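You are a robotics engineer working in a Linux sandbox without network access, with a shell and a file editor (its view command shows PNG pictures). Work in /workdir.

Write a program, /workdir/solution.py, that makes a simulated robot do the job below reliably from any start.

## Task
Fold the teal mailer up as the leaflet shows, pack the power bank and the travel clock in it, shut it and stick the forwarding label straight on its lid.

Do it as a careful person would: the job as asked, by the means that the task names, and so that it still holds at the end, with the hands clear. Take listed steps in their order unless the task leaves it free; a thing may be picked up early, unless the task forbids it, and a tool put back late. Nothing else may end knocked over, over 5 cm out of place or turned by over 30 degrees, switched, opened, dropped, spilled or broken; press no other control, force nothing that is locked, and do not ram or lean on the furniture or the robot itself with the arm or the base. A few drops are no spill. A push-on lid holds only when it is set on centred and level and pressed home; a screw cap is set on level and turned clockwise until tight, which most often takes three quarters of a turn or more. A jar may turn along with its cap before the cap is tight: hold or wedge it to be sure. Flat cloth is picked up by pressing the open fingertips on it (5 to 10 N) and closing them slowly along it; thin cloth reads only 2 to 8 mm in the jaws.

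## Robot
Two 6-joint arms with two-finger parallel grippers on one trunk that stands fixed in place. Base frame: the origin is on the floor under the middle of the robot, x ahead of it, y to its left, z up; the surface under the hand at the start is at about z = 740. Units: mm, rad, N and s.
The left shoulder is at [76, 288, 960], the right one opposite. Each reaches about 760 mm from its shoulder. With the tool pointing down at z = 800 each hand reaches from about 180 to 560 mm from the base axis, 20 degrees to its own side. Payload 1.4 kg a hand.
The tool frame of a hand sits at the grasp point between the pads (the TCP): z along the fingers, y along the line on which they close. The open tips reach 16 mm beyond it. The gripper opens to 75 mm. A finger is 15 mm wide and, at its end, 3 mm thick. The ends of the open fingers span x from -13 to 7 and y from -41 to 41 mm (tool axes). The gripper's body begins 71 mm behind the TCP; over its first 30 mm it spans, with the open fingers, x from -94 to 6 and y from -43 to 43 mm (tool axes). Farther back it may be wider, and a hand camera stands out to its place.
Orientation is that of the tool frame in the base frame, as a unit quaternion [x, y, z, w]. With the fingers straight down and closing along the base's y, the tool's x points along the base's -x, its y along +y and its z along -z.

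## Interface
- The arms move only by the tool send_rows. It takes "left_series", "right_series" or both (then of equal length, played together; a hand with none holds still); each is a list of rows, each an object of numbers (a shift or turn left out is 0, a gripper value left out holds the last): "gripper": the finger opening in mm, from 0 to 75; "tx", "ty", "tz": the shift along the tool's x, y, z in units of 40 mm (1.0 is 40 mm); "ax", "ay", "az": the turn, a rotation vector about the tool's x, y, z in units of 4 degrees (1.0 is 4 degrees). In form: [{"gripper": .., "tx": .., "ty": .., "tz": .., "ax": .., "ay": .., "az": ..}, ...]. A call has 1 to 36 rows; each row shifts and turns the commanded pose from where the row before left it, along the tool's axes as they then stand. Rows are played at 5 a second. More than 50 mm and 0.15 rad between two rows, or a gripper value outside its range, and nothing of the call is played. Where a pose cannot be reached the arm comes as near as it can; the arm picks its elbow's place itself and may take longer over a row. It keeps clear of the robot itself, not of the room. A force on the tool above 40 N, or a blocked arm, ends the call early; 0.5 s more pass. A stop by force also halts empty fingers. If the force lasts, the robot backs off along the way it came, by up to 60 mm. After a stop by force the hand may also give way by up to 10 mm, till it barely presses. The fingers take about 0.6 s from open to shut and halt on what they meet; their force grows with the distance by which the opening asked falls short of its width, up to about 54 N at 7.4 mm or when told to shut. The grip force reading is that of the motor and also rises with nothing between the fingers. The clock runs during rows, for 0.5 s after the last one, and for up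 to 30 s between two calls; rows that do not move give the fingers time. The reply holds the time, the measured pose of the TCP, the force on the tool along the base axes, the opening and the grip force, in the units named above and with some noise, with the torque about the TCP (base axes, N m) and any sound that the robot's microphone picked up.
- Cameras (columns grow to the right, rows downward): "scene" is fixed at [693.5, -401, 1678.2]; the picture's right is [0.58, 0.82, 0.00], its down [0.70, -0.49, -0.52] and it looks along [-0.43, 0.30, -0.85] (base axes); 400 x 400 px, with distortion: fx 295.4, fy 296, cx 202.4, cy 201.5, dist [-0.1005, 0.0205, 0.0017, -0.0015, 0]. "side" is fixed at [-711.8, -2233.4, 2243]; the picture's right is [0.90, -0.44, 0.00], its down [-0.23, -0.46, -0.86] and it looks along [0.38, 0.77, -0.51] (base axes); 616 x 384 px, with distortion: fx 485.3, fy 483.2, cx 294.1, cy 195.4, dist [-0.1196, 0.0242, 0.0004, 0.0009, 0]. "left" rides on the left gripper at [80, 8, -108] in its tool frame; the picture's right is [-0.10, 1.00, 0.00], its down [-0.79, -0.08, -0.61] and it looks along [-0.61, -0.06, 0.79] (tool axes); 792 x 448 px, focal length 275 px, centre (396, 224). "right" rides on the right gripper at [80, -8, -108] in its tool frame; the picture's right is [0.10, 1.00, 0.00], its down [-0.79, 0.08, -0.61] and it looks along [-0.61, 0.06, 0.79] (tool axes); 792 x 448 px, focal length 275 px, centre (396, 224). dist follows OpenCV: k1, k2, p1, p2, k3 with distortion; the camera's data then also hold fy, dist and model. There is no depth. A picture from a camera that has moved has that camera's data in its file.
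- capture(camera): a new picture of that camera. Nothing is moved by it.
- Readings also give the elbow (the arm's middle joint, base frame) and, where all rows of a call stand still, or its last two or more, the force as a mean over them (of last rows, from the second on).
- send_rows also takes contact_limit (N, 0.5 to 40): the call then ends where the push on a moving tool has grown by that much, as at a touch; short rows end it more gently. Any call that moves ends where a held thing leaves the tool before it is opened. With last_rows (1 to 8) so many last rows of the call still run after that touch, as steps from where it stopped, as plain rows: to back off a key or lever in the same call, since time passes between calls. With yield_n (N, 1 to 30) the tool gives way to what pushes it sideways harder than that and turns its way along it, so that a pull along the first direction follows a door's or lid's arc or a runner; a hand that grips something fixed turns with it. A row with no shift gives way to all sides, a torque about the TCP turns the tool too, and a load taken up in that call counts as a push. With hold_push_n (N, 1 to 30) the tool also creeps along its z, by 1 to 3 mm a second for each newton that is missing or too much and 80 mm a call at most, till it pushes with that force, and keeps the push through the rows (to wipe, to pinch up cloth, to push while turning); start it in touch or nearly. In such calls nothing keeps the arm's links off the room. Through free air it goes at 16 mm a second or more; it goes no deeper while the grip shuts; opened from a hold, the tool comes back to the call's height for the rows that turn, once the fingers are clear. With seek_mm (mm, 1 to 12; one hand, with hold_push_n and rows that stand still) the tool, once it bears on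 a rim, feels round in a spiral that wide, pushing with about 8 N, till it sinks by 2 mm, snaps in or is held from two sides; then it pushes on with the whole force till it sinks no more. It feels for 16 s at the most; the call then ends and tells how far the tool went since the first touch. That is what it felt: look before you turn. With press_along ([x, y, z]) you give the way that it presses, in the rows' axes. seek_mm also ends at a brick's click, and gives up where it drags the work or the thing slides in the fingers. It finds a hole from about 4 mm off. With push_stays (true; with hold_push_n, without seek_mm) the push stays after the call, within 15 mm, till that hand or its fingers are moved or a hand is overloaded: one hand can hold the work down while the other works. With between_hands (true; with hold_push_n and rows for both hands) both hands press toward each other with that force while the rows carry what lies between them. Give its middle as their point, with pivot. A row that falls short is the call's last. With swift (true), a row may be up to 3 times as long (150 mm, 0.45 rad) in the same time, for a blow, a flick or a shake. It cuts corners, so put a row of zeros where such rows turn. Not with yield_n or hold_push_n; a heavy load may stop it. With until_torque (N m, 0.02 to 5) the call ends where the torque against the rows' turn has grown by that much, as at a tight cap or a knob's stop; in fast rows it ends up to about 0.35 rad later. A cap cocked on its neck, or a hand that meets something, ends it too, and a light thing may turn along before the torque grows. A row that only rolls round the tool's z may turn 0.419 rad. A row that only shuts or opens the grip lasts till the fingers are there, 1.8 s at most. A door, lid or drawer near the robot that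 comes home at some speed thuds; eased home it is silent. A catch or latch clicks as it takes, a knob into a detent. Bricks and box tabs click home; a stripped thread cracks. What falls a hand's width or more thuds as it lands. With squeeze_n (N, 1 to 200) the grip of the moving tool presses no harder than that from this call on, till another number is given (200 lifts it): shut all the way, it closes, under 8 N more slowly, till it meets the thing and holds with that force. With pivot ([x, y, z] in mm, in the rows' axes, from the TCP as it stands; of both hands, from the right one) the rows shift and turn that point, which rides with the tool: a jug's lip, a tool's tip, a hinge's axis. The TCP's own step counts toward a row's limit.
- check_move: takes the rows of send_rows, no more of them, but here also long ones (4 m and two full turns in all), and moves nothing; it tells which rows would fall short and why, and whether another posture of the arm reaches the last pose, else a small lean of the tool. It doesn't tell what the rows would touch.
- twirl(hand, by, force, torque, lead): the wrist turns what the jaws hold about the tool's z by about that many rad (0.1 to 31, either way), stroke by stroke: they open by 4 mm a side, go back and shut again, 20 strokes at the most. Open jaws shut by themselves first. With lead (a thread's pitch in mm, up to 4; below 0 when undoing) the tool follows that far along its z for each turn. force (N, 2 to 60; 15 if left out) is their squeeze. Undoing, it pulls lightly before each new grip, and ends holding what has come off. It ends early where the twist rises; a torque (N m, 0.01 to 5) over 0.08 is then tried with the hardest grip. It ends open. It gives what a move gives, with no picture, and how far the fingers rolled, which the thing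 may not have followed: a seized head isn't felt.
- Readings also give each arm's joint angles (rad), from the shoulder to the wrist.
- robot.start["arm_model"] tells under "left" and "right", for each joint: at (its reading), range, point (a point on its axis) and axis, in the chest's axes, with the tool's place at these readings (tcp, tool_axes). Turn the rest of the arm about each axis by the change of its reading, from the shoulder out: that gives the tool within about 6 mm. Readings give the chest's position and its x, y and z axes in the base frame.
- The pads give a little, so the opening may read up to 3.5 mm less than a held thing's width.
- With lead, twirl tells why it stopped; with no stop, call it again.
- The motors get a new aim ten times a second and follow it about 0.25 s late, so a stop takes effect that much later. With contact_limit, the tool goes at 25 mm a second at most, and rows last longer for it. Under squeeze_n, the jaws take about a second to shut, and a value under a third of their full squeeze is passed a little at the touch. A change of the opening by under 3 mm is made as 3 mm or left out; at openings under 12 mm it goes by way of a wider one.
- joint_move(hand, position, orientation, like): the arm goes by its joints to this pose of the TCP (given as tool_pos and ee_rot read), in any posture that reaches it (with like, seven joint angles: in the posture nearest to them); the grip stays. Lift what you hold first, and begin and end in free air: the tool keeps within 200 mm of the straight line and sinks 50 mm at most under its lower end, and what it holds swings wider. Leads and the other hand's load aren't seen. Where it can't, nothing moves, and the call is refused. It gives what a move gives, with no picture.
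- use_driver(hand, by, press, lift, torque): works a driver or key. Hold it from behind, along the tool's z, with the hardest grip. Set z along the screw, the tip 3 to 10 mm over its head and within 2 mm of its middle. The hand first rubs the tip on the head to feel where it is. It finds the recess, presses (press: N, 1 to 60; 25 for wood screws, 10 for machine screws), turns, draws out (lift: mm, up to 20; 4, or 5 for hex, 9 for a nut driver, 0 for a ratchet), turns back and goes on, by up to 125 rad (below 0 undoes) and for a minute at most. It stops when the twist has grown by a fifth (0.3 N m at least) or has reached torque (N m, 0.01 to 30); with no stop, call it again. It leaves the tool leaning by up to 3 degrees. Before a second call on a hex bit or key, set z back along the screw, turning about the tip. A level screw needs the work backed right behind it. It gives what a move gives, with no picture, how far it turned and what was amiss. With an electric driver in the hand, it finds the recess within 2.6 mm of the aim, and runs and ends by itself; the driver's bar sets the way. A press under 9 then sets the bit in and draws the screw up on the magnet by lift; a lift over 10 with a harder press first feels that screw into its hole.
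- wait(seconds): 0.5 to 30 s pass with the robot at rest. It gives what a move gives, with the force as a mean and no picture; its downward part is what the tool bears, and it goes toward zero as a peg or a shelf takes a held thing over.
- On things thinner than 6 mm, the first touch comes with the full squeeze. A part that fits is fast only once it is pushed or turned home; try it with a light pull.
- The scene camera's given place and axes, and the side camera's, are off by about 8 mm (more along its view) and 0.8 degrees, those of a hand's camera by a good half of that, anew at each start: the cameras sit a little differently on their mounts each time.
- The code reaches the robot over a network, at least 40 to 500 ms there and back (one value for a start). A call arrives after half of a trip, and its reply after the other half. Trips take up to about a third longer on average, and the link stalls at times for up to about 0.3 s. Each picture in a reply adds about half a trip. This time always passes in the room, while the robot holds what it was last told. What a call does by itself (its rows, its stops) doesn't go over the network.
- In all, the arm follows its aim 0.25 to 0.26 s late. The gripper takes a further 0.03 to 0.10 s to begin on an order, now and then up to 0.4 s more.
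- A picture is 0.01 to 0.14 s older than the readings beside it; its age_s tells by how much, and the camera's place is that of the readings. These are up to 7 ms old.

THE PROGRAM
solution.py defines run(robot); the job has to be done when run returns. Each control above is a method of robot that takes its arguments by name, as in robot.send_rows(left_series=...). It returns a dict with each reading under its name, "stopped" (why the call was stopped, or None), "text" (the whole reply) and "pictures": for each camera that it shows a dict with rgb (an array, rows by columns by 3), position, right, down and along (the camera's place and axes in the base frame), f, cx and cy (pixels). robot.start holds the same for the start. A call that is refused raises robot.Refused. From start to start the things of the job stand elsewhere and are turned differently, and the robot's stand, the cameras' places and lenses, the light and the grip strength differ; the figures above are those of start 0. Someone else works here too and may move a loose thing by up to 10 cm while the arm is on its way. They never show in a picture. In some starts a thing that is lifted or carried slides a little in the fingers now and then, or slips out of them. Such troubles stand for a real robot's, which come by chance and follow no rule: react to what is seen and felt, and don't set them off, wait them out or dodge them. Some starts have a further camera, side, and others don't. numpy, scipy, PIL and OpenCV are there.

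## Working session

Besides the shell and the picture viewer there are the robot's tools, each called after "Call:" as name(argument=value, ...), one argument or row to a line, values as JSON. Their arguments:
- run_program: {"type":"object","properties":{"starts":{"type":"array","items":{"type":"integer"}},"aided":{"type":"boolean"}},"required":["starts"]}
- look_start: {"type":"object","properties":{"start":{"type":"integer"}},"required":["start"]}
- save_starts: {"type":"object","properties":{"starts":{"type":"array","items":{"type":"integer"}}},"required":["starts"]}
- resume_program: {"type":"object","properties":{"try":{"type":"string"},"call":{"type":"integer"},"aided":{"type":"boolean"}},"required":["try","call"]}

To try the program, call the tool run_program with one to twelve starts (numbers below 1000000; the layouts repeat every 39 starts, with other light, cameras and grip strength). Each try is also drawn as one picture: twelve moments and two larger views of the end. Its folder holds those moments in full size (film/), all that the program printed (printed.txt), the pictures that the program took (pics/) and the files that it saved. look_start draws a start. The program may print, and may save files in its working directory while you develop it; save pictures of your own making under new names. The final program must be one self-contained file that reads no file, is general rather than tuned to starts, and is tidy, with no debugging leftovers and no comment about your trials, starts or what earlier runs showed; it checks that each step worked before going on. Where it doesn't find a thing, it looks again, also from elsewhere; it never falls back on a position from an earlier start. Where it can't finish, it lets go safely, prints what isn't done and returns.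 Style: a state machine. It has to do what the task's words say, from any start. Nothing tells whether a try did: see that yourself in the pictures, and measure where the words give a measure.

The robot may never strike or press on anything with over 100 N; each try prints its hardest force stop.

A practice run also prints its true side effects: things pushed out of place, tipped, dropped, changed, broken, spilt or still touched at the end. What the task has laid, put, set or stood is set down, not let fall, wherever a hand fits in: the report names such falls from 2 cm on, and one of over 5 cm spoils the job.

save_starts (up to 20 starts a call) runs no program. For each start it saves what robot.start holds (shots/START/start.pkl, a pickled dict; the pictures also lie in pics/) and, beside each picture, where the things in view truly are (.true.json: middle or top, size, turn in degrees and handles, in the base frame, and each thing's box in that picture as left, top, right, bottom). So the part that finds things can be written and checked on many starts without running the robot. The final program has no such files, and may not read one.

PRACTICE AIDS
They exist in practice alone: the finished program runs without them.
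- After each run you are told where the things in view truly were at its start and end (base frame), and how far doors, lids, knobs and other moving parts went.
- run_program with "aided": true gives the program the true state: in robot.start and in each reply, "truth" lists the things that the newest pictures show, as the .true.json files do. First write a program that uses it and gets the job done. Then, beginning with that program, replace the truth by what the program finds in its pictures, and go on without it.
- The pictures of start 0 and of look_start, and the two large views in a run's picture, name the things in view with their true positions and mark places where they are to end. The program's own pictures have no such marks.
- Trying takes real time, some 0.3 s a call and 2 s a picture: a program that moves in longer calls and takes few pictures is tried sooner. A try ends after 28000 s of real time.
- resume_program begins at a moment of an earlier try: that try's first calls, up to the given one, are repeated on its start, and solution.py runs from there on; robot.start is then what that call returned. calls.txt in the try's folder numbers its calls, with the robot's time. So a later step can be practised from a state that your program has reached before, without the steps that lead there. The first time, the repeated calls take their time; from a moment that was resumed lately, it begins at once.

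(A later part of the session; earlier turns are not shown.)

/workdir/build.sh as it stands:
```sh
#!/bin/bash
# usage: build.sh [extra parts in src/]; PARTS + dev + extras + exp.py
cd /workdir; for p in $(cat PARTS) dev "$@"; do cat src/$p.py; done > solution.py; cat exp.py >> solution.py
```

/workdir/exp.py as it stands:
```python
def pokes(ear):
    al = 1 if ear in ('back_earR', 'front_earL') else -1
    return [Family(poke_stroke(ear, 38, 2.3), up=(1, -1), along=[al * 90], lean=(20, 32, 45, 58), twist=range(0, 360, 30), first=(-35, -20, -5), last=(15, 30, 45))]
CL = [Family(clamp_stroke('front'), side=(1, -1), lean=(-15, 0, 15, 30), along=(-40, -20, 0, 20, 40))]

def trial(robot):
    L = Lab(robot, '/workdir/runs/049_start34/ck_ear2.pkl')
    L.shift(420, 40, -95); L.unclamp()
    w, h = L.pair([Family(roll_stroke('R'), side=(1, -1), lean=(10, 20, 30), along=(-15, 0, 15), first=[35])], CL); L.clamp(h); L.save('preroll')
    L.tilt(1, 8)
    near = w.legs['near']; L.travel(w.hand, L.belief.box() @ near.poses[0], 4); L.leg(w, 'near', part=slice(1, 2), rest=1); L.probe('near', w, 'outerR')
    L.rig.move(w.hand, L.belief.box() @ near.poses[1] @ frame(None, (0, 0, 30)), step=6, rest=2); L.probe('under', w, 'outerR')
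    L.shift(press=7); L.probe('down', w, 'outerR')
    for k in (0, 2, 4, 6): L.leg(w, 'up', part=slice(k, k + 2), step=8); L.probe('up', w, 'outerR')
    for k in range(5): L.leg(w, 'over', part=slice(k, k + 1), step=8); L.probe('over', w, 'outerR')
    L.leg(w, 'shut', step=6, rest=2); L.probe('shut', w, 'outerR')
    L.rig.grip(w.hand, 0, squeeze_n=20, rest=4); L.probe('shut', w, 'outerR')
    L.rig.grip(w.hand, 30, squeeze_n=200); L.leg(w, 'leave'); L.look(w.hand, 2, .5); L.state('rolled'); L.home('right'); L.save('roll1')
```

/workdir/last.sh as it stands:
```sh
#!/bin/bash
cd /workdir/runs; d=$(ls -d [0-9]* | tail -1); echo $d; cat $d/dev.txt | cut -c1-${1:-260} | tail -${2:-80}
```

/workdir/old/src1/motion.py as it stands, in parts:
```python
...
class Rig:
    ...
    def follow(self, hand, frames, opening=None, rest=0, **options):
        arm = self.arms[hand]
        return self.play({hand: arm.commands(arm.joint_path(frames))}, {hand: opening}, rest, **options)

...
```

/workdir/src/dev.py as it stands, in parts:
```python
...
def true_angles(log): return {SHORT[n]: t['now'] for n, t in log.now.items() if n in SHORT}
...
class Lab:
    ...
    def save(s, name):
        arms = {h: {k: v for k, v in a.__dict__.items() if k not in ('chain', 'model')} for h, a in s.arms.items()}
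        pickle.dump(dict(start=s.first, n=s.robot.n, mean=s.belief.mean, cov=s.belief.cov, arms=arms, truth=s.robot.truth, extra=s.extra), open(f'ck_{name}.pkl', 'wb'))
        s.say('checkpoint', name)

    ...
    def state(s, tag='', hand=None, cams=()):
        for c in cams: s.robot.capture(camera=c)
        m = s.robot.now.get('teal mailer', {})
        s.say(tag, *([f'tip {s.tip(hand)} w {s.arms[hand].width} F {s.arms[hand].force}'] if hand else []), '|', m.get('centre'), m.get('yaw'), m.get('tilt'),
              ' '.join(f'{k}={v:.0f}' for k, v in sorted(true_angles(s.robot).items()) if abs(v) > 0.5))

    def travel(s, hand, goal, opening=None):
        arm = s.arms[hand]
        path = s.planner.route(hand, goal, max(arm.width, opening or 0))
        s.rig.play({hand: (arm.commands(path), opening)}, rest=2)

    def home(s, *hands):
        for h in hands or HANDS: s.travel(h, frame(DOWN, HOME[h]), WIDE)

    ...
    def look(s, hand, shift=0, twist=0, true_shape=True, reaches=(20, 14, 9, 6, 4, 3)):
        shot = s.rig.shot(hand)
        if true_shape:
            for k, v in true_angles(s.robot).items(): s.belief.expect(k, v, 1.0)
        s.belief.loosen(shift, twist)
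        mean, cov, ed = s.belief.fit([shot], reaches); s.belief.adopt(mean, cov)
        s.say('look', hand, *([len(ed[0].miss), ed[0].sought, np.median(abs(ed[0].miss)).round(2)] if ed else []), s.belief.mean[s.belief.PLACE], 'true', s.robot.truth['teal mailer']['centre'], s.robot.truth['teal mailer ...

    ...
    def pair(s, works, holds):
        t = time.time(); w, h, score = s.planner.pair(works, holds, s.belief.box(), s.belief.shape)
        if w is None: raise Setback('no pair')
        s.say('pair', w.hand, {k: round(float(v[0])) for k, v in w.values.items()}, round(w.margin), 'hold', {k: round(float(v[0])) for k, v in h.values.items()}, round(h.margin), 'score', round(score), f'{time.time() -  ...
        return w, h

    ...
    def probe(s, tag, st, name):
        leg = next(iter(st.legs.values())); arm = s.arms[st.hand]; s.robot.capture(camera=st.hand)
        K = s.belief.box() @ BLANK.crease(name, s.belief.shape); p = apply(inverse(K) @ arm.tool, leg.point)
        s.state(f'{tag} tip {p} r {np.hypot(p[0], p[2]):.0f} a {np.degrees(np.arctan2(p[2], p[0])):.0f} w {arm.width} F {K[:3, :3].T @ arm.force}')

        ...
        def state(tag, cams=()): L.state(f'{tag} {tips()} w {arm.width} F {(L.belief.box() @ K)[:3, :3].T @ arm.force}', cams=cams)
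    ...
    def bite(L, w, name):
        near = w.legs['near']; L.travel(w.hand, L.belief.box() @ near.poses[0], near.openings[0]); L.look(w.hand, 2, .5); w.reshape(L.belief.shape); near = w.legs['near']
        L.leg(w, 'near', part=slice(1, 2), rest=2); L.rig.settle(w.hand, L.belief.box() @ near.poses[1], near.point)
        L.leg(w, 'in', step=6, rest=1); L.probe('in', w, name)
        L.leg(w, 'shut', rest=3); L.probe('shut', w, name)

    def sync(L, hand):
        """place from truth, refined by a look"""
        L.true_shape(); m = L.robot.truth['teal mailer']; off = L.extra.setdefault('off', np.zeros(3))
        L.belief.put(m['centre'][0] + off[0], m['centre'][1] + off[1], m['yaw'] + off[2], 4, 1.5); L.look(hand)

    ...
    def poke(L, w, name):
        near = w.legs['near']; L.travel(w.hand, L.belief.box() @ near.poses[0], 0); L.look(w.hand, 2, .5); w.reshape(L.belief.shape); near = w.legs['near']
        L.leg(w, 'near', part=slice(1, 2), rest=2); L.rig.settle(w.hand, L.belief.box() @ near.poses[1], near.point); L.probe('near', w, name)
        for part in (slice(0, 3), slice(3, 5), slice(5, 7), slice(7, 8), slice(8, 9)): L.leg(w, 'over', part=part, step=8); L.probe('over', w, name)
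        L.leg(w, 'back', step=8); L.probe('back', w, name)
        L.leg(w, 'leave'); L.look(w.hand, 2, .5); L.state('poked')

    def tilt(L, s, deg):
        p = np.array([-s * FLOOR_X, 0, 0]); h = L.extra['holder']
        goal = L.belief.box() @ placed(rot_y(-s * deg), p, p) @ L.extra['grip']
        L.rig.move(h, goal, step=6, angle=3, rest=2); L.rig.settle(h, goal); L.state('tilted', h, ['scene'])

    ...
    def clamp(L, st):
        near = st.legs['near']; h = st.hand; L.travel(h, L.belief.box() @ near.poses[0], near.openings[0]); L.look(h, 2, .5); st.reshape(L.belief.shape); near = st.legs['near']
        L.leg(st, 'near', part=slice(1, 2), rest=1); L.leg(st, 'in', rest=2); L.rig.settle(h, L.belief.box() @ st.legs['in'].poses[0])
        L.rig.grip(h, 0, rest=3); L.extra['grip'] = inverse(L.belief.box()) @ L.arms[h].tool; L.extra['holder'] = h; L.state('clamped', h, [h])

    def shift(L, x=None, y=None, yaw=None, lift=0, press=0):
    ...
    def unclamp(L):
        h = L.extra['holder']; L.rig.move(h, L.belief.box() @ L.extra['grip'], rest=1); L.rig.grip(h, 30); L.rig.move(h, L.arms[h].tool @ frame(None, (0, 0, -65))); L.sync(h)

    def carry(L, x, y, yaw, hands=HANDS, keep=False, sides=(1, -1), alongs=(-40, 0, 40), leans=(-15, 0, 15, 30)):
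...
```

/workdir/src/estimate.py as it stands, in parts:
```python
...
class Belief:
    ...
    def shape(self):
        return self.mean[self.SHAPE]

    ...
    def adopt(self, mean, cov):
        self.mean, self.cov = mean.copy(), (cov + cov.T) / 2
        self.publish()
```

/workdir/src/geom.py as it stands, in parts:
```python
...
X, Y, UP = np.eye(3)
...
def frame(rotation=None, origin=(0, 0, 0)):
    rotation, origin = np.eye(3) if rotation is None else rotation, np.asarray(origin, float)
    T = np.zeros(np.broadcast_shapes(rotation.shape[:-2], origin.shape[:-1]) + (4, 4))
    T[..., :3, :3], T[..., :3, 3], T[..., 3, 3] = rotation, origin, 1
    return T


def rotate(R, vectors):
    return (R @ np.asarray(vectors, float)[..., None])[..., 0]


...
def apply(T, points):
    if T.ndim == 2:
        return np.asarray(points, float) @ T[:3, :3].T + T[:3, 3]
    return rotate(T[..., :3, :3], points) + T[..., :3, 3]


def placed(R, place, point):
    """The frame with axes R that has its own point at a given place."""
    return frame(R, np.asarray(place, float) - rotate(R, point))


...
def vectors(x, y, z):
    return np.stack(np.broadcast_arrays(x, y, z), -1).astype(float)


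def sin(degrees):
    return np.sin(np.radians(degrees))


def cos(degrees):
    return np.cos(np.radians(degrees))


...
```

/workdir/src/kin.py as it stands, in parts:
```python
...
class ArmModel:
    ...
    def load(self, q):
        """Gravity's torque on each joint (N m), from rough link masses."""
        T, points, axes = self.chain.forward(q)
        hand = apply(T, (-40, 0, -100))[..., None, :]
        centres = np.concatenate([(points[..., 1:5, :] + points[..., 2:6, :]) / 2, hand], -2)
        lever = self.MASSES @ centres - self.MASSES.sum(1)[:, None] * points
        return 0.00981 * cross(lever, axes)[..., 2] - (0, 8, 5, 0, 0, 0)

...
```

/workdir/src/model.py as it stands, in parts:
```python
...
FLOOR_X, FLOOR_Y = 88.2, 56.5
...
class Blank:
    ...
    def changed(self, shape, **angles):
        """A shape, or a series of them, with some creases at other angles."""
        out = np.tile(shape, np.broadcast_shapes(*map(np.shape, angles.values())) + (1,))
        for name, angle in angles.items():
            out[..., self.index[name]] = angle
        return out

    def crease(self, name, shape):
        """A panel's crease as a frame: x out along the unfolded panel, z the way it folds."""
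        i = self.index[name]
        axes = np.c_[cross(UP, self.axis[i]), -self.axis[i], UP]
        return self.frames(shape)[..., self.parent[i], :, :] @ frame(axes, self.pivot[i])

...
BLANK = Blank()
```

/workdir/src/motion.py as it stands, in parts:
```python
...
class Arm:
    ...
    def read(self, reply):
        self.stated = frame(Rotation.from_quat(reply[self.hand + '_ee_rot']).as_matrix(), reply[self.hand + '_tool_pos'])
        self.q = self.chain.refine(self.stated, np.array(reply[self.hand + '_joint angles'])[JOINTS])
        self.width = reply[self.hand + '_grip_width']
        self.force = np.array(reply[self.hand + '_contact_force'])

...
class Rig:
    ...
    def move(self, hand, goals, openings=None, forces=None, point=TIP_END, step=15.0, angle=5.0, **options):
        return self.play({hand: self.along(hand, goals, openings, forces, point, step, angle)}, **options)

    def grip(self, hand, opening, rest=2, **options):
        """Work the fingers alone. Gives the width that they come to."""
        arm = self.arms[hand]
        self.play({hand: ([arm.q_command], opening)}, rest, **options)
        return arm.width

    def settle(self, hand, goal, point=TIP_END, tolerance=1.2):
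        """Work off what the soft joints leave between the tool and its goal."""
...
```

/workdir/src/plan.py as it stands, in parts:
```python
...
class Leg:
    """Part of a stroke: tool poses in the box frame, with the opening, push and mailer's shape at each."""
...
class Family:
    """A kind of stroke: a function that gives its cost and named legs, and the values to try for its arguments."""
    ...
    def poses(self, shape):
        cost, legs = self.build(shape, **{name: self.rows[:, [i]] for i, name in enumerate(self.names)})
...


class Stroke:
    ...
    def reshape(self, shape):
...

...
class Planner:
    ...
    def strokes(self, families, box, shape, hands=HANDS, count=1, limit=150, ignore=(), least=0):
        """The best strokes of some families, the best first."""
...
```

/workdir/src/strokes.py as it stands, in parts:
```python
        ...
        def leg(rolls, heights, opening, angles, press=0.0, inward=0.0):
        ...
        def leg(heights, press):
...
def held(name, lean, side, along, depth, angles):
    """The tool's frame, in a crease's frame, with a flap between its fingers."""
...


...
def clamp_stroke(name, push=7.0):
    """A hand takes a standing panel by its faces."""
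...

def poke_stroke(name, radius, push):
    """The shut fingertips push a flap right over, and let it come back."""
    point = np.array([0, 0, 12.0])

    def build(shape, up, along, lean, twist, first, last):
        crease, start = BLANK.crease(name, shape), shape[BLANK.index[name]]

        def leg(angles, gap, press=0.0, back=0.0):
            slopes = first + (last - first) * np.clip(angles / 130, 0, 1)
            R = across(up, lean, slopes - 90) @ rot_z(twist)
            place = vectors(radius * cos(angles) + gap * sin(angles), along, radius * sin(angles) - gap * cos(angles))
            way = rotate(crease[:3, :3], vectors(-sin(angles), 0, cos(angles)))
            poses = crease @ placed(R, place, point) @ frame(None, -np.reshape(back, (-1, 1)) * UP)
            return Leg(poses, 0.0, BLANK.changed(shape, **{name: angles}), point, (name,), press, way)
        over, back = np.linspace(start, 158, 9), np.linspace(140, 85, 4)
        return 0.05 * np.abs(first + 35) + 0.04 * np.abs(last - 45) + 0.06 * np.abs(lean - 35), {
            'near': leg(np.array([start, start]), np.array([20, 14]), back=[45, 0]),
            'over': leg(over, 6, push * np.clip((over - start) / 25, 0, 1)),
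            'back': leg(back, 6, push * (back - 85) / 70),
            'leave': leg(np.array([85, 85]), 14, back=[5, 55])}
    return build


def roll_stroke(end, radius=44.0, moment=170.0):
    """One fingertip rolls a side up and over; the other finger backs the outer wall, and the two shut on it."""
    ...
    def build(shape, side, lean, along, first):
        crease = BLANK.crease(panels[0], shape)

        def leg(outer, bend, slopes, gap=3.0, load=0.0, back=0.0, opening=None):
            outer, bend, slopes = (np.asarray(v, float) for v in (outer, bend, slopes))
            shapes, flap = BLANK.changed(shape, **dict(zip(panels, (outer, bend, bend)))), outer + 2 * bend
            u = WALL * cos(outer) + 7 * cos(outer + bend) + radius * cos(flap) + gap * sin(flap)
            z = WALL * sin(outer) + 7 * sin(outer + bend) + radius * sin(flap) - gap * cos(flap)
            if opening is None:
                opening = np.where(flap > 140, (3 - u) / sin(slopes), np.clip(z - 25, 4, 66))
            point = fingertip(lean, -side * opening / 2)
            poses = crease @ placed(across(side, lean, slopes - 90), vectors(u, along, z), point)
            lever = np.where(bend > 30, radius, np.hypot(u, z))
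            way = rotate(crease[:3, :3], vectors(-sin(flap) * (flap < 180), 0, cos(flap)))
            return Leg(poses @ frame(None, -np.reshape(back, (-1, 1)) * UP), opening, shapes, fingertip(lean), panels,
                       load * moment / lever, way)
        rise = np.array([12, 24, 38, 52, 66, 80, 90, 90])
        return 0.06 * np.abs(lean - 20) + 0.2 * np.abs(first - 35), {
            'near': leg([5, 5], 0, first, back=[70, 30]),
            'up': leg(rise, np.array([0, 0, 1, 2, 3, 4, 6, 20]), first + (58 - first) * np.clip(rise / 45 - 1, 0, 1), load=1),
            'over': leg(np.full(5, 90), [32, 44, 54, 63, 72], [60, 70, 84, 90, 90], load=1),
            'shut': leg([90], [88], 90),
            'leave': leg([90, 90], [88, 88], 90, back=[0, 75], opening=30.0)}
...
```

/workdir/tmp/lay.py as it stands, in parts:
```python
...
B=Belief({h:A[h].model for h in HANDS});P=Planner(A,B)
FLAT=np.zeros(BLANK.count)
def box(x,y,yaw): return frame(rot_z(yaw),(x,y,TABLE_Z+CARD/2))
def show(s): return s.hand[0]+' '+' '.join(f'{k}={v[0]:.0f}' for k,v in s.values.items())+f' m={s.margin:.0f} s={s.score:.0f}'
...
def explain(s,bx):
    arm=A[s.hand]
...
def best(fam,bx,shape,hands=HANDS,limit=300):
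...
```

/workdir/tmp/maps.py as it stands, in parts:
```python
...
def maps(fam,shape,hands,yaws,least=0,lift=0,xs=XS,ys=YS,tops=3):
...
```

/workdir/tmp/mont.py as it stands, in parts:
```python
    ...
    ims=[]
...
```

```bash
cd /workdir && sed -n 1,40p pics.py | head -50; ls runs/050_start34/pics | tr '\n' ' ' | cut -c1-900
```

```text
import sys,glob,cv2
sys.path.insert(0,'/workdir/tmp')
from mont import mont
import argparse
a=argparse.ArgumentParser();a.add_argument('-d',default='');a.add_argument('-c',default='');a.add_argument('-n',type=int,default=6);a.add_argument('-s',type=float,default=0.8);a.add_argument('-k',type=int,default=2);a.add_argument('-f',default='');a.add_argument('--crop',default='');a.add_argument('--film',action='store_true')
a=a.parse_args()
d=sorted(glob.glob('/workdir/runs/'+a.d+'*'))[-1]
fs=sorted(glob.glob(d+('/film/*.png' if a.film else '/pics/*'+a.c+'*.png')),key=lambda f:(len(f.split('/')[-1].split('_')[0]),f))
if a.f: fs=[f for f in fs if f.split('/')[-1].split('_')[0].lstrip('0') in a.f.split(',')]
else: fs=fs[-a.n:]
ims=[cv2.imread(f) for f in fs]
if a.crop: x0,y0,x1,y1=map(int,a.crop.split(','));ims=[i[y0:y1,x0:x1] for i in ims]
cv2.imwrite('/workdir/tmp/a.png',mont(ims,a.k,a.s,[f.split('/')[-1][:-4] for f in fs]));print(d,[f.split('/')[-1] for f in fs])
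325_scene.json 325_scene.png 329_scene.json 329_scene.png 330_left.json 330_left.png 332_left.json 332_left.png 337_left.json 337_left.png 342_scene.json 342_scene.png 345_right.json 345_right.png 347_right.json 347_right.png 350_scene.json 350_scene.png 351_right.json 351_right.png 353_right.json 353_right.png 355_right.json 355_right.png 357_right.json 357_right.png 359_right.json 359_right.png 361_right.json 361_right.png 363_right.json 363_right.png 365_right.json 365_right.png 367_right.json 367_right.png 369_right.json 369_right.png 371_right.json 371_right.png 373_right.json 373_right.png 
```

```bash
cd /workdir && python3 pics.py -f 357,359,361,363,365,371 -s 0.9
```

```text
/workdir/runs/050_start34 ['357_right.png', '359_right.png', '361_right.png', '363_right.png', '365_right.png', '371_right.png']
```

View /workdir/tmp/a.png

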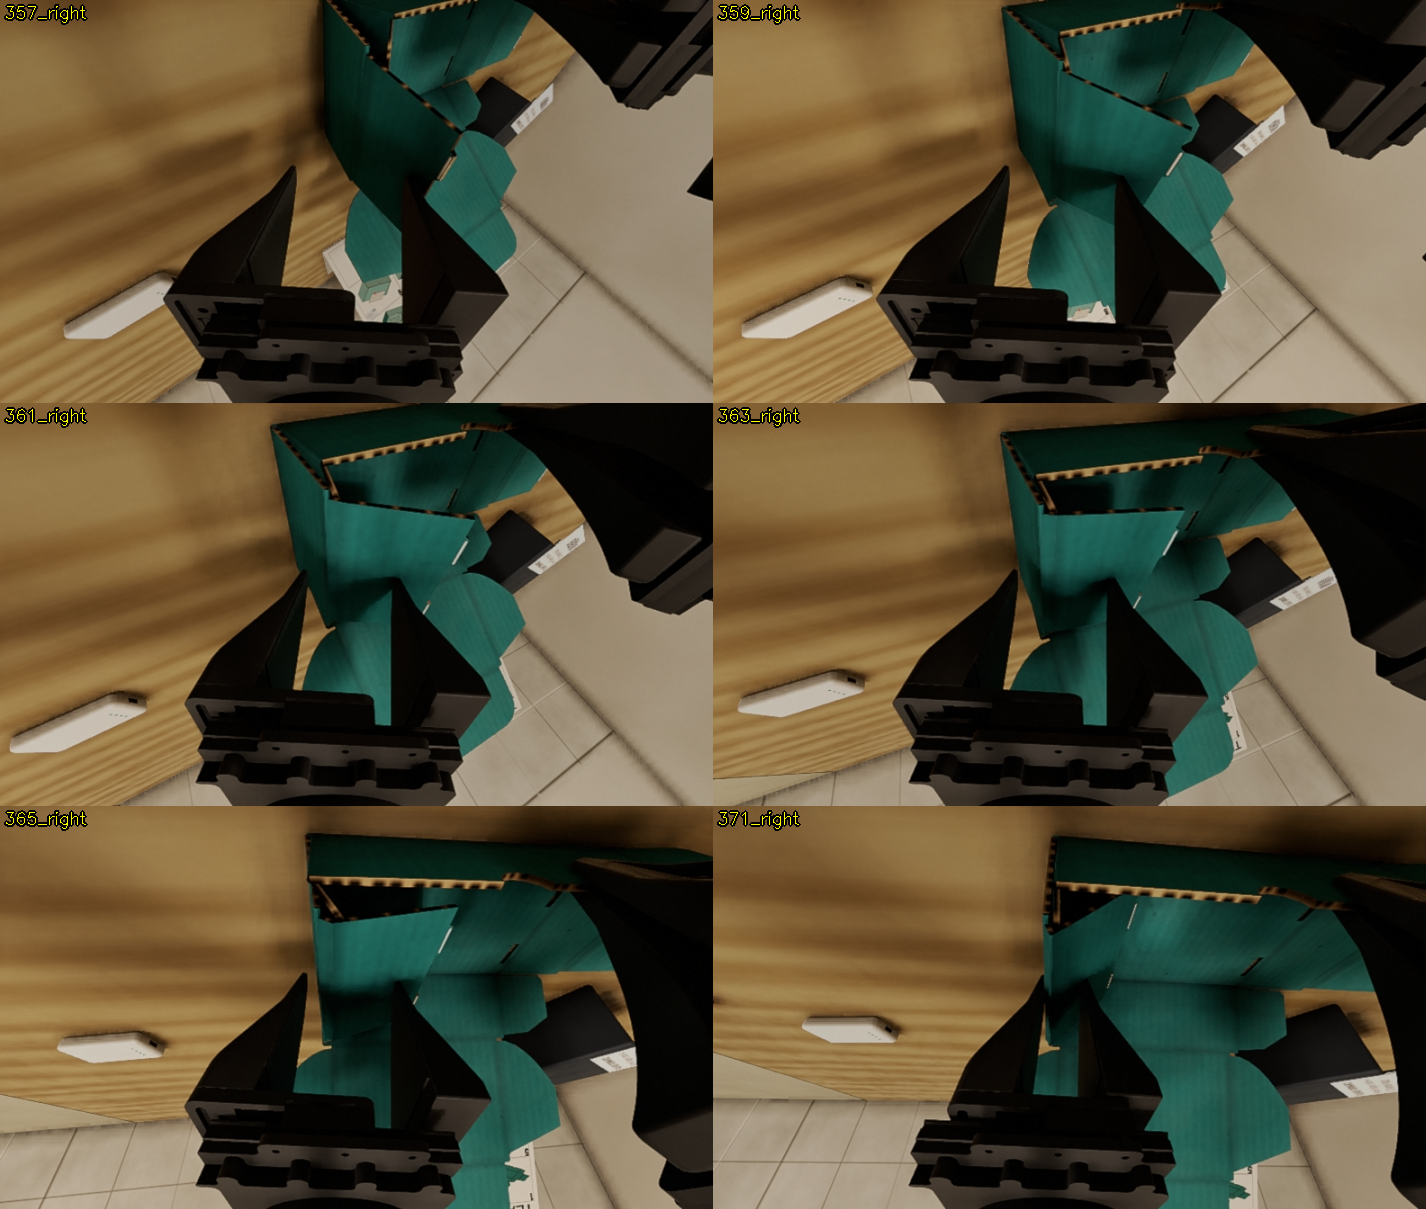

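```bash
cd /workdir
python3 - <<'EOF'
s=open('src/strokes.py').read()
s=s.replace("def poke_stroke(name, radius, push):","def poke_stroke(name, radius, push, end=158, sink=0.0):")
s=s.replace("way = rotate(crease[:3, :3], vectors(-sin(angles), 0, cos(angles)))\n            poses = crease @ placed(R, place, point)","way = rotate(crease[:3, :3], vectors(-sin(angles), 0, cos(angles))) - sink * np.clip(angles / 45 - 1.5, 0, 1)[:, None] * UP\n            poses = crease @ placed(R, place, point)")
s=s.replace("np.linspace(start, 158, 9), np.linspace(140, 85, 4)","np.linspace(start, end, 9), np.linspace(end - 18, 78, 4)").replace("push * (back - 85) / 70","push * (back - 78) / 70").replace("leg(np.array([85, 85]), 14, back=[5, 55])","leg(np.array([78, 78]), 14, back=[5, 55])")
open('src/strokes.py','w').write(s)
EOF
cd tmp && cat > t1.py <<'EOF'
from maps import *
ck=pickle.load(open('/workdir/runs/049_start34/ck_ear1.pkl','rb'));B.adopt(ck['mean'],ck['cov'])
sh=B.shape;print(sh.round())
cl=Family(clamp_stroke('front'), side=(1, -1), lean=(-15, 0, 15, 30), along=(-40,-20, 0,20, 40))
fam=Family(poke_stroke('back_earR',40,2.2,142,.5), up=[1], along=[73], lean=(25,35,45,55), twist=range(0,360,30), first=(-35,-20,-5,10), last=(15,30,45))
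for p in [(420,20,-115),(420,20,-130),(420,30,-145)]:
    t=time.time();w,h,sc=P.pair([fam],[cl],box(*p),sh)
    print(p,w and show(w),h and show(h),sc,round(time.time()-t,1))
    s=best(fam,box(*p),sh,['right']);print('   ',show(s));explain(s,box(*p))
EOF
python3 t1.py
```

```text
[ 0. 81. 74.  1.  1. 93.  4.  1.  1.  1.  0. -3. -5.  1. -0.  0.  0.]
(420, 20, -115) r up=1 along=73 lean=35 twist=120 first=10 last=15 m=15 s=11 l side=-1 lean=15 along=-40 m=37 s=14 10.3 2.9
    r up=1 along=73 lean=35 twist=120 first=10 last=30 m=15 s=11
  near: spare 30@0 q[  7.  25. 140. -21.  45. -88.] card 22@1 wingR palm room 20@1 cam body 129
  over: spare 30@3 q[ 24.  28. 145. -39.  63. -66.] card 15@6 front_earR fin room 22@0 cam body 97
  back: spare 31@3 q[ 29.  27. 144. -39.  69. -61.] card 15@1 front_earR fin room 36@0 tip body 97
  leave: spare 22@1 q[ 23.  12. 153. -31.  65. -65.] card 36@0 outerR tip room 39@0 tip body 97
(420, 20, -130) r up=1 along=73 lean=35 twist=120 first=10 last=30 m=15 s=11 l side=1 lean=-15 along=-40 m=15 s=13 9.9 2.6
    r up=1 along=73 lean=35 twist=120 first=10 last=30 m=15 s=11
  near: spare 16@0 q[ 17.  20. 159. -47.  62. -65.] card 22@1 wingR palm room 20@1 cam body 68
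  over: spare 21@1 q[ 28.  28. 154. -54.  72. -56.] card 15@6 front_earR fin room 22@0 cam body 62
  back: spare 26@3 q[ 40.  26. 149. -46.  88. -43.] card 15@1 front_earR fin room 36@0 tip body 70
  leave: spare 15@1 q[ 38.   8. 160. -39.  87. -44.] card 36@0 outerR tip room 39@0 tip body 69
(420, 30, -145) r up=1 along=73 lean=45 twist=120 first=-20 last=30 m=12 s=10 l side=1 lean=-15 along=-40 m=14 s=13 8.924795521951978 2.4
    r up=1 along=73 lean=45 twist=120 first=-35 last=45 m=12 s=11
  near: spare 14@0 q[   9.   20.  150.  -17.   39. -104.] card 15@1 wingR palm room 19@1 cam body 84
  over: spare 21@2 q[ 34.  24. 154. -46.  68. -60.] card 12@1 wingR palm room 21@0 cam body 68
  back: spare 33@3 q[ 46.  23. 142. -30.  93. -34.] card 19@1 front_earR fin room 36@0 tip body 71
  leave: spare 24@1 q[ 47.   6. 151. -21.  94. -34.] card 25@0 wingR palm room 40@0 tip body 51
```

```bash
cd /workdir && python3 - <<'EOF'
s=open('src/strokes.py').read()
s=s.replace("np.where(flap > 140, (3 - u) / sin(slopes)","np.where(flap > 140, (6 - u) / sin(slopes)")
s=s.replace("'over': leg(np.full(5, 90), [32, 44, 54, 63, 72], [60, 70, 84, 90, 90], load=1),","'over': leg([90, 89, 88, 87, 87, 87], [32, 42, 50, 57, 64, 71], [62, 72, 84, 90, 90, 90], load=1),")
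s=s.replace("'shut': leg([90], [88], 90),","'shut': leg([88, 89], [79, 88], 90),")
open('src/strokes.py','w').write(s)
s=open('src/dev.py').read()
s=s.replace('''    def tilt(L, s, deg):''','''    def follow(L, w, name, tag, offset=None, tolerance=4, most=22):
        leg, box, arm = w.legs[name], L.belief.box(), L.arms[w.hand]; offset = np.zeros(3) if offset is None else offset
        for pose, opening, force in zip(box @ leg.poses, leg.openings, rotate(box[:3, :3], leg.forces)):
            for _ in range(3):
                L.rig.move(w.hand, frame(None, offset) @ pose, opening, force, leg.point, step=8)
                error = apply(pose, leg.point) - apply(arm.tool, leg.point)
                offset = offset + 0.8 * error; offset *= min(1, most / np.linalg.norm(offset))
                if np.linalg.norm(error) < tolerance: break
            L.probe(f'{name} e {box[:3, :3].T @ error} o {box[:3, :3].T @ offset}', w, tag)
        return offset

    def tilt(L, s, deg):''')
s=s.replace("' '.join(f'{k}={v:.0f}' for k, v in sorted(true_angles(s.robot).items()) if abs(v) > 0.5))","' '.join(f'{k}={v:.0f}' for k, v in sorted(true_angles(s.robot).items()) if abs(v) > 5.5).replace('ront', '').replace('ack', '').replace('_ear', 'e').replace('uter', '').replace('nner', '').replace('top', 't'))")
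s=s.replace("L.leg(w, 'near', part=slice(1, 2), rest=2); L.rig.settle(w.hand, L.belief.box() @ near.poses[1], near.point); L.probe('near', w, name)","L.leg(w, 'near', part=slice(1, 2), rest=2); L.rig.settle(w.hand, L.belief.box() @ near.poses[1], near.point)")
open('src/dev.py','w').write(s)
s=open('exp.py').read()
a=s.index("def trial")
s=s[:a]+'''def trial(robot):
    L = Lab(robot, '/workdir/runs/049_start34/ck_ear1.pkl')
    L.shift(420, 20, -115); L.unclamp()
    w, h = L.pair([Family(poke_stroke('back_earR', 40, 2.2, 142, .5), up=[1], along=[73], lean=(35, 45), twist=(90, 120, 150), first=(-5, 10), last=(15, 30))], CL); L.clamp(h); L.shift(press=7)
    L.poke(w, 'back_earR'); L.home('right')
    L.shift(420, 40, -95); L.unclamp(); L.save('ears')
    roll(L)

def roll(L):
    w, h = L.pair([Family(roll_stroke('R'), side=(1, -1), lean=(10, 20, 30), along=(-15, 0, 15), first=[35])], CL); L.clamp(h)
    L.tilt(1, 8)
    near = w.legs['near']; L.travel(w.hand, L.belief.box() @ near.poses[0], 4); L.leg(w, 'near', part=slice(1, 2), rest=1)
    L.rig.move(w.hand, L.belief.box() @ near.poses[1] @ frame(None, (0, 0, 30)), step=6, rest=2)
    L.shift(press=7); L.leg(w, 'up', part=slice(0, 5), step=8); L.probe('up', w, 'outerR'); L.look(w.hand, 3, 1); L.save('up')
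    L.leg(w, 'up', part=slice(5, 8), step=8); L.probe('up', w, 'outerR')
    offset = L.follow(w, 'over', 'outerR')
    L.follow(w, 'shut', 'outerR', offset * .5, 8)
    L.rig.grip(w.hand, 0, squeeze_n=25, rest=4); L.probe('shut', w, 'outerR')
    L.rig.grip(w.hand, 30, squeeze_n=200); L.probe('open', w, 'outerR'); L.leg(w, 'leave'); L.look(w.hand, 2, .5); L.state('rolled'); L.home('right'); L.save('roll1')
'''
open('exp.py','w').write(s)
EOF
./build.sh && python3 dry.py 34 2>&1 | tail -5
```

```text
235 pair right {'up': 1, 'along': 73, 'lean': 35, 'twist': 120, 'first': 10, 'last': 30} 5 hold {'side': -1, 'lean': 15, 'along': -40} 37 score 2 0.5s
272 pair right {'side': -1, 'lean': 20, 'along': 0, 'first': 35} 13 hold {'side': -1, 'lean': 30, 'along': -40} 25 score 12 0.7s
dry done, clock 105
```

Call:
resume_program(
  try="049_start34",
  call=228,
  aided=true,
)

```text
start 34: the program ran to its end; ended at 605 s after 106 calls; force stops 0; side effects: parcel front is still touched; picture: runs/051_start34/film.png
truly, at the start (base frame, mm): teal mailer middle [417.0, -26.0, 741.0], turned -120.0 degrees; power bank middle [588.0, -297.0, 748.0], turned -177.0 degrees; teal mailer inside top [420.0, -28.0, 743.0], turned -120.0 degrees; travel clock middle [507.0, -442.0, 749.0], turned -10.0 degrees; forwarding label middle [557.0, 295.0, 815.0], turned -127.0 degrees; teal mailer right inner wall middle [323.0, -190.0, 741.0], turned to 0.0 degrees (shut 90.0, open 0.0); teal mailer right wall top middle [340.0, -161.0, 741.0], turned to -0.0 degrees (shut 90.0, open 0.0); teal mailer right outer wall middle [357.0, -130.0, 741.0], turned to -0.0 degrees (shut 90.0, open 0.0); teal mailer right front ear middle [287.0, -78.0, 741.0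], turned to -0.0 degrees (shut 90.0, open 0.0); teal mailer front wall middle [341.0, 17.0, 741.0], turned to 0.0 degrees (shut 90.0, open 0.0); teal mailer right back ear middle [437.0, -165.0, 741.0], turned to -0.0 degrees (shut 90.0, open 0.0); teal mailer left front ear middle [396.0, 112.0, 741.0], turned to -0.0 degrees (shut 90.0, open 0.0); teal mailer left outer wall middle [477.0, 78.0, 741.0], turned to -0.0 degrees (shut 90.0, open 0.0); teal mailer back wall middle [493.0, -70.0, 741.0], turned to -0.0 degrees (shut 90.0, open 0.0); teal mailer right lid wing middle [519.0, -200.0, 741.0], turned to 0.0 degrees (shut 90.0, open 0.0); teal mailer left wall top middle [494.0, 108.0, 741.0], turned to -0.0 degrees (shut 90.0, open 0.0)
truly, at the end (base frame, mm): teal mailer middle [424.0, 29.0, 743.0], turned -96.0 degrees; power bank middle [588.0, -297.0, 748.0], turned -177.0 degrees; teal mailer inside top [428.0, 29.0, 745.0], turned -96.0 degrees; travel clock middle [507.0, -442.0, 749.0], turned -10.0 degrees; forwarding label middle [557.0, 295.0, 815.0], turned -127.0 degrees; teal mailer right inner wall middle [413.0, -71.0, 818.0], turned to 66.2 degrees (shut 90.0, open 0.0); teal mailer front wall middle [362.0, 36.0, 774.0], turned to 80.5 degrees (shut 90.0, open 0.0); teal mailer left front ear middle [373.0, 145.0, 771.0], turned to -2.1 degrees (shut 90.0, open 0.0); teal mailer right front ear middle [378.0, -50.0, 778.0], turned to 93.1 degrees (shut 90.0, open 0.0); teal mailer right wall top middle [410.0, -97.0, 799.0], turned to 30.0 degrees (shut 90.0, open 0.0); teal mailer right outer wall middle [412.0, -78.0, 770.0], turned to 52.0 degrees (shut 90.0, open 0.0); teal mailer right back ear middle [461.0, -69.0, 782.0], turned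 to 69.1 degrees (shut 90.0, open 0.0); teal mailer left outer wall middle [437.0, 148.0, 742.0], turned to 1.4 degrees (shut 90.0, open 0.0); teal mailer right lid wing middle [519.0, -80.0, 852.0], turned to 1.0 degrees (shut 90.0, open 0.0); teal mailer left wall top middle [440.0, 183.0, 742.0], turned to 1.1 degrees (shut 90.0, open 0.0); teal mailer back wall middle [493.0, 22.0, 772.0], turned to 65.2 degrees (shut 90.0, open 0.0)
truly, parts that move: teal mailer right inner wall turns from 90 (shut) to 0 (open) degrees: 0 at the start, 0 to 111.1 on the way, 66.2 at the end; teal mailer right wall top turns from 90 (shut) to 0 (open) degrees: -0 at the start, -0 to 60.6 on the way, 30 at the end; teal mailer right outer wall turns from 90 (shut) to 0 (open) degrees: -0 at the start, -0 to 92.3 on the way, 52 at the end; teal mailer right front ear turns from 90 (shut) to 0 (open) degrees: -0 at the start, -3.8 to 172 on the way, 93.1 at the end; teal mailer front wall turns from 90 (shut) to 0 (open) degrees: 0 at the start, 0 to 82 on the way, 80.5 at the end; teal mailer right back ear turns from 90 (shut) to 0 (open) degrees: -0 at the start, -15.6 to 126.4 on the way, 69.1 at the end; teal mailer left front ear turns from 90 (shut) to 0 (open) degrees: -0 at the start, -3.1 to -0 on the way, -2.1 at the end; teal mailer left outer wall turns from 90 (shut) to 0 (open) degrees: -0 at the start, -0 to 2.5 on the way, 1.4 at the end
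```

```bash
cd /workdir && ./last.sh 230 | grep -v look
```

```text
051_start34
233 shifted tip [-35.6 -62.2  38.3] w 2.6 F [-5.1  0.4  1.8] | [422.0, 20.0, 742.0] -115.0 0 b=73 f=81 feR=93
238 pair right {'up': 1, 'along': 73, 'lean': 35, 'twist': 120, 'first': 10, 'last': 15} 15 hold {'side': -1, 'lean': 15, 'along': -40} 37 score 10 0.5s
247 clamped tip [-36.3 -62.6  36.9] w 2.6 F [-0.7 -0.7  0.7] | [422.0, 20.0, 742.0] -115.0 0 b=73 f=81 feR=93
250 shifted tip [-36.3 -62.9  35.9] w 2.6 F [ 0.7 -1.   8.5] | [421.0, 20.0, 742.0] -115.0 0 b=73 f=81 feR=93
258 over tip [34.1 68.  25.7] r 43 a 37 w 0.0 F [-0.6 -1.9 -5.1] | [424.0, 28.0, 742.0] -112.0 0 b=78 beR=44 f=82 feR=93
260 over tip [16.5 70.4 40.1] r 43 a 68 w 0.0 F [ 1.6 -3.6 -1.7] | [424.0, 28.0, 742.0] -112.0 0 b=78 beR=70 f=82 feR=93
262 over tip [-4.  68.3 41.2] r 41 a 96 w 0.0 F [3.4 1.2 2.4] | [424.0, 28.0, 742.0] -112.0 0 b=77 beR=96 f=82 feR=93
264 over tip [-16.7  71.7  33.1] r 37 a 117 w 0.0 F [4.2 2.6 2.7] | [424.0, 28.0, 742.0] -112.0 0 b=73 beR=114 f=82 feR=93
266 over tip [-23.6  69.2  27.2] r 36 a 131 w 0.0 F [4.6 3.5 2.6] | [424.0, 28.0, 741.0] -112.0 0 b=71 beR=126 f=82 feR=93
268 back tip [16.5 67.9 40. ] r 43 a 68 w 0.0 F [-1.6 -3.4 -2.1] | [424.0, 28.0, 742.0] -112.0 0 b=71 beR=70 f=82 feR=93
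270 poked | [424.0, 28.0, 741.0] -112.0 0 b=71 beR=67 f=82 feR=93
273 shifted tip [-36.3 -62.4  36.8] w 2.6 F [ 3.8 -2.2  0.3] | [422.0, 40.0, 742.0] -95.0 0 b=70 beR=67 f=82 feR=93
278 checkpoint ears
278 pair right {'side': -1, 'lean': 20, 'along': 0, 'first': 35} 13 hold {'side': -1, 'lean': 30, 'along': -40} 26 score 11 0.6s
287 clamped tip [-37.2 -62.3  38. ] w 2.6 F [ 1.9 -1.5 -0.1] | [423.0, 40.0, 742.0] -95.0 0 b=70 beR=67 f=81 feR=93
292 tilted tip [-41.2 -61.5  44.4] w 2.6 F [-4.9  0.5  5. ] | [424.0, 42.0, 752.0] -95.0 5 b=70 beR=67 f=82 feR=93
298 shifted tip [-36.5 -60.6  36.5] w 2.6 F [-1.3  3.8 10.5] | [424.0, 39.0, 741.0] -95.0 0 b=70 beR=67 f=81 feR=93 oR=7
300 up tip [63.2 -3.8 82.5] r 104 a 53 w 64.6 F [ 0.7  0.2 -3.5] | [425.0, 39.0, 741.0] -94.0 0 b=67 beR=77 f=82 feR=93 iR=7 oR=64 tR=8
301 checkpoint up
303 up tip [-2.5 -2.  87.2] r 87 a 92 w 64.6 F [ 4.4 -4.1  2.5] | [425.0, 39.0, 741.0] -94.0 0 b=66 beR=96 f=82 feR=105 iR=14 oR=92 tR=21
307 over e [-0.4  3.   3.2] o [ 0.2  5.9 11.5] tip [-17.5  -3.   75. ] r 77 a 103 w 54.6 F [ 1.2 -1.2 -1.7] | [425.0, 39.0, 741.0] -94.0 0 b=66 beR=100 f=82 feR=105 iR=10 oR=92 tR=47
309 over e [-0.4  1.5 -1.3] o [-0.1  7.1 10.4] tip [-20.   -1.5  69.4] r 72 a 106 w 54.7 F [ 3.4 -3.9  2.1] | [425.0, 39.0, 741.0] -94.0 0 b=66 beR=102 f=82 feR=103 iR=14 oR=92 tR=57
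311 over e [-0.4  0.9 -1.8] o [-0.4  7.8  9. ] tip [-20.1  -0.9  63.5] r 67 a 108 w 54.7 F [ 4.7 -4.   2.2] | [425.0, 39.0, 741.0] -94.0 0 b=66 beR=101 f=82 feR=95 iR=28 oR=91 tR=61
315 over e [-0.2 -0.1 -0.4] o [1.6 8.1 2.3] tip [-19.    0.1  54.5] r 58 a 109 w 50.7 F [-3.5  1.4  3.5] | [425.0, 39.0, 741.0] -94.0 0 b=66 beR=99 f=82 feR=97 iR=54 oR=91 tR=52
317 over e [-0.4 -0.  -2.8] o [1.3 8.1 0. ] tip [-16.9   0.   46.3] r 49 a 110 w 46.7 F [-0.1 -0.8  6.6] | [425.0, 39.0, 741.0] -94.0 0 b=66 beR=96 f=82 feR=94 iR=76 oR=91 tR=45
321 over e [ 2.1 -3.7 -2.1] o [ 6.9  0.9 -7.5] tip [-16.3   3.7  36.4] r 40 a 114 w 39.7 F [-3.5  1.5  5.5] | [425.0, 39.0, 741.0] -94.0 0 b=66 beR=90 f=81 feR=93 iR=100 oR=89 tR=33
325 shut e [  4.6  -3.4 -10.1] o [  9.4  -5.3 -19.2] tip [-14.2   3.4  35.7] r 38 a 112 w 33.8 F [ 0.9 -2.1 15. ] | [425.0, 39.0, 741.0] -94.0 0 b=66 beR=89 f=81 feR=93 iR=110 oR=89 tR=27
329 shut e [  9.4  -3.7 -15.9] o [ 10.7  -4.5 -18.7] tip [-12.8   3.7  35.7] r 38 a 110 w 32.2 F [-0.2 -2.8 17.8] | [425.0, 39.0, 741.0] -94.0 0 b=67 beR=89 f=81 feR=93 iR=111 oR=89 tR=26
331 shut tip [-13.    3.7  35.8] r 38 a 110 w 32.5 F [ 0.5 -3.4 18.2] | [426.0, 39.0, 741.0] -94.0 0 b=67 beR=89 f=81 feR=93 iR=110 oR=89 tR=27
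333 open tip [-13.1   3.8  35.8] r 38 a 110 w 32.8 F [ 2.8 -3.5 18.2] | [426.0, 39.0, 741.0] -94.0 0 b=67 beR=89 f=81 feR=93 iR=109 oR=89 tR=28
   !! 334 stopped in row 7 (right hand): the held thing left the tool; the commanded pose is now the measured one

    try: trial(robot)
  File "solution.py", line 1481, in trial
    roll(L)
  File "solution.py", line 1493, in roll
  File "solution.py", line 1312, in leg
    return s.rig.move(stroke.hand, box @ leg.poses[part], leg.openings[part] if openings is None else openings, rotate(box[:3, :3], leg.forces[part]), leg.point, **kw)
  File "solution.py", line 861, in move
    return self.play({hand: self.along(hand, goals, openings, forces, point, step, angle)}, **options)
  File "solution.py", line 844, in play
    raise Setback(f"a move ended early: {reply['stopped'] or 'it fell short'}")
<run_path>.Setback: a move ended early: stopped in row 7 (right hand): the held thing left the tool; the commanded pose is now the measured one
```

```bash
cd /workdir
cat >> src/strokes.py <<'EOF'


def corner_stroke(ear, push=7.0, upright=87.0):
    """A hand takes a flat ear together with the end of its wall, and holds the wall upright."""
    wall = ear.split('_')[0]
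    up = 1 if ear in ('back_earR', 'front_earL') else -1

    def build(shape, lean, height):
        def leg(shape, back, opening, press=0.0):
            grip = BLANK.crease(ear, shape) @ held(ear, lean, up, up * (FLOOR_Y + height), 64, 0.0)
            return Leg(grip @ frame(None, -np.reshape(back, (-1, 1)) * UP), opening, shape, touches=(ear, wall), press=press)
        return 0.05 * np.abs(lean - 35), {
            'near': leg(shape, [110, 80], 36.0), 'in': leg(shape, [40, 0], 36.0),
            'press': leg(BLANK.changed(shape, **{wall: upright, ear: 0.0}), [0], 0.0, push)}
    return build
EOF
cd tmp && cat > t1.py <<'EOF'
from maps import *
ck=pickle.load(open('/workdir/runs/049_start34/ck_ear1.pkl','rb'));B.adopt(ck['mean'],ck['cov'])
sh=B.shape;print(sh.round())
cl=Family(corner_stroke('back_earL'), lean=(20,28,35,42), height=(34,42,48))
maps(cl,sh,['left'],[-60,-75,-90,-105,-120,-135,-150])
s=best(cl,box(420,20,-100),sh,['left']);print(show(s));explain(s,box(420,20,-100))
EOF
python3 t1.py
```

```text
[ 0. 81. 74.  1.  1. 93.  4.  1.  1.  1.  0. -3. -5.  1. -0.  0.  0.]
3 of 12 clear; best 4.0
left yaw -60    yaw -75    yaw -90    yaw -105 
 560  2........  .........  .........  .........
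 520  20.......  ...1.....  .........  .........
 480  20.......  ..21.....  .........  .........
 440  21.......  .221.....  ....01...  .........
 400  22.......  0221.....  ...121...  .........
 360  22.......  2221.....  ..1220...  .........
 320  22.......  2221.....  .1222....  ....1220.
 280  100......  2221.....  02222....  ..02221..
     440 200 -60 8 {'lean': 35, 'height': 48}
     480 200 -60 8 {'lean': 35, 'height': 48}
     520 200 -60 8 {'lean': 35, 'height': 48}
l lean=42 height=34 m=-20 s=-21
  near: spare -20@0 q[ -3.  87.  13. 108.  45.  76.] card 30@1 wingL tip room 51@1 fin body 313
  in: spare -7@0 q[ 3. 88. 21. 95. 43. 83.] card 5@1 wingL cam room 0@1 fin body 305
  press: spare 25@0 q[ 6. 67. 68. 53. 41. 87.] card 6@0 wingL cam room 9@0 fin body 291
```

```bash
cd /workdir && python3 - <<'EOF'
s=open('src/strokes.py').read()
a=s.index("def corner_stroke")
s=s[:a]+'''def ear_clamp(ear, push=7.0, upright=88.0):
    """A hand takes a folded ear from above, and by it holds the ear's wall upright."""
    wall = ear.split('_')[0]
    up = 1 if ear in ('back_earR', 'front_earL') else -1

    def build(shape, lean, depth):
        def leg(shape, back, opening, press=0.0):
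            grip = held(ear, lean - 90, -up, up * (FLOOR_Y + 27), depth, shape[BLANK.index[ear]])
            poses = BLANK.crease(ear, shape) @ grip @ frame(None, -np.reshape(back, (-1, 1)) * UP)
            return Leg(poses, opening, shape, touches=(ear,), press=press)
        return 0.05 * np.abs(lean - 25), {
            'near': leg(shape, [85, 50], 36.0), 'in': leg(shape, [0], 36.0),
            'press': leg(BLANK.changed(shape, **{wall: upright, ear: 90.0}), [0], 0.0, push)}
    return build
'''
open('src/strokes.py','w').write(s)
EOF
cd tmp && cat > t1.py <<'EOF'
from maps import *
sh=BLANK.changed(FLAT,front=80,back=70,front_earR=88,front_earL=88,back_earR=85,back_earL=85)
cl=Family(ear_clamp('back_earL'), lean=(10,20,30,40,50), depth=(15,22,28))
maps(cl,sh,['left'],[-60,-75,-90,-105,-120,-135])
s=best(cl,box(420,20,-95),sh,['left']);print(show(s));explain(s,box(420,20,-95))
sh=BLANK.changed(sh,back=88)
fam=Family(roll_stroke('R'), side=(1,-1), lean=(0,10,20,30,40), along=(-30,-15,0,15,30), first=(35,42,50))
maps(fam,sh,['right'],[-60,-75,-90,-105,-120,-135])
for p in [(420,20,-90),(420,20,-100),(380,20,-95)]:
    t=time.time();w,h,sc=P.pair([fam],[cl],box(*p),sh)
    print(p,w and show(w),h and show(h),sc,round(time.time()-t,1))
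EOF
python3 t1.py
```

```text
5 of 15 clear; best 9.0
left yaw -60    yaw -75    yaw -90    yaw -105   yaw -120   yaw -135 
 560  4444430..  4444330..  444332...  333320...  2221.....  .........
 520  4444443..  44444430.  4444432..  4444331..  443331...  33320....
 480  44444442.  44444443.  44444432.  44444431.  4444332..  444332...
 440  44444443.  444444442  444444432  444444430  44444432.  4444432..
 400  444444440  444444443  444444443  444444443  444444432  44444432.
 360  444444443  444444444  444444444  444444443  444444443  444444432
 320  .........  .........  222222222  444444444  444444443  444444443
 280  .........  .........  .........  .........  444444444  444444443
     440 200 -135 13 {'lean': 40, 'depth': 15}
     400 -100 -60 13 {'lean': 40, 'depth': 15}
     400 -150 -60 13 {'lean': 40, 'depth': 15}
l lean=40 depth=15 m=8 s=8
  near: spare 51@0 q[27. 25. 99. 37. 94. 17.] card 46@1 wingL fin room 97@1 tip body 143
  in: spare 63@0 q[26. 38. 98. 24. 94. 16.] card 11@0 wingL fin room 50@0 tip body 146
  press: spare 53@0 q[ 32.  31. 122.  -7. 106.  22.] card 8@0 front_earL fin room 40@0 tip body 108
30 of 150 clear; best 14.0
right yaw -60    yaw -75    yaw -90    yaw -105   yaw -120   yaw -135 
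 560  .........  .14555541  .04556665  ..2556666  ...456666  ....44446
 520  022322...  045565555  .35666666  .15666666  ..2555666  ...322222
 480  25555530.  255666655  256666666  .45666666  ..2222222  .........
 440  555555540  556666665  456666666  034444446  .........  .........
 400  566665554  566666665  566666666  .11111113  .........  .........
 360  566666555  566666665  444444466  .........  .........  .........
 320  666666655  555555555  .......22  .........  .........  .........
 280  444444443  111111111  .........  .........  .........  .........
     520 -100 -120 18 {'side': -1, 'lean': 20, 'along': -30, 'first': 50}
     560 -100 -120 18 {'side': -1, 'lean': 20, 'along': -30, 'first': 35}
     560 -200 -120 18 {'side': -1, 'lean': 20, 'along': -30, 'first': 35}
(420, 20, -90) r side=-1 lean=20 along=-30 first=35 m=15 s=14 l lean=50 depth=22 m=3 s=2 2.0251130860760274 1.2
(420, 20, -100) r side=-1 lean=20 along=-15 first=35 m=9 s=9 l lean=50 depth=28 m=5 s=4 3.645047474574829 1.2
(380, 20, -95) r side=-1 lean=20 along=-15 first=42 m=4 s=3 l lean=50 depth=22 m=4 s=3 0.543610594771712 1.2
```

```bash
cd /workdir && python3 - <<'EOF'
s=open('src/strokes.py').read()
s=s.replace("return Leg(poses, opening, shape, touches=(ear,), press=press)","return Leg(poses, opening, shape, touches=('front_ear' + ear[-1], 'back_ear' + ear[-1]), press=press)")
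open('src/strokes.py','w').write(s)
s=open('exp.py').read()
a=s.index("def trial")
s=s[:a]+'''def low(ear, end=152):
    al = 1 if ear in ('back_earR', 'front_earL') else -1
    return [Family(poke_stroke(ear, 40, 2.2, end, .5), up=[al], along=[al * 76], lean=(35, 45, 55), twist=range(0, 360, 30), first=(-5, 10), last=(15, 30))]

def trial(robot):
    L = Lab(robot, '/workdir/runs/051_start34/ck_ears.pkl')
    L.home('left'); L.carry(420, -20, -76, ['right'], False, [1], [40], [15])
    w, h = L.pair(pokes('front_earL'), CL); L.clamp(h); L.shift(press=7)
    L.poke(w, 'front_earL'); L.home('left'); L.shift(420, -20, -62); L.unclamp()
    w, h = L.pair(low('back_earL'), CL); L.clamp(h); L.shift(press=7)
    L.poke(w, 'back_earL'); L.home('left'); L.shift(420, 10, -92); L.unclamp(); L.home('right'); L.sync('right'); L.save('four')
'''
s=s.replace("poke_stroke(ear, 38, 2.3)","poke_stroke(ear, 40, 2.2, 150)")
open('exp.py','w').write(s)
EOF
./build.sh && python3 dry.py 34 2>&1 | tail -5
```

```text
    w, h = L.pair(low('back_earL'), CL); L.clamp(h); L.shift(press=7)
  File "/workdir/solution.py", line 1372, in pair
    if w is None: raise Setback('no pair')
<run_path>.Setback: no pair
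dry done, clock 60
```

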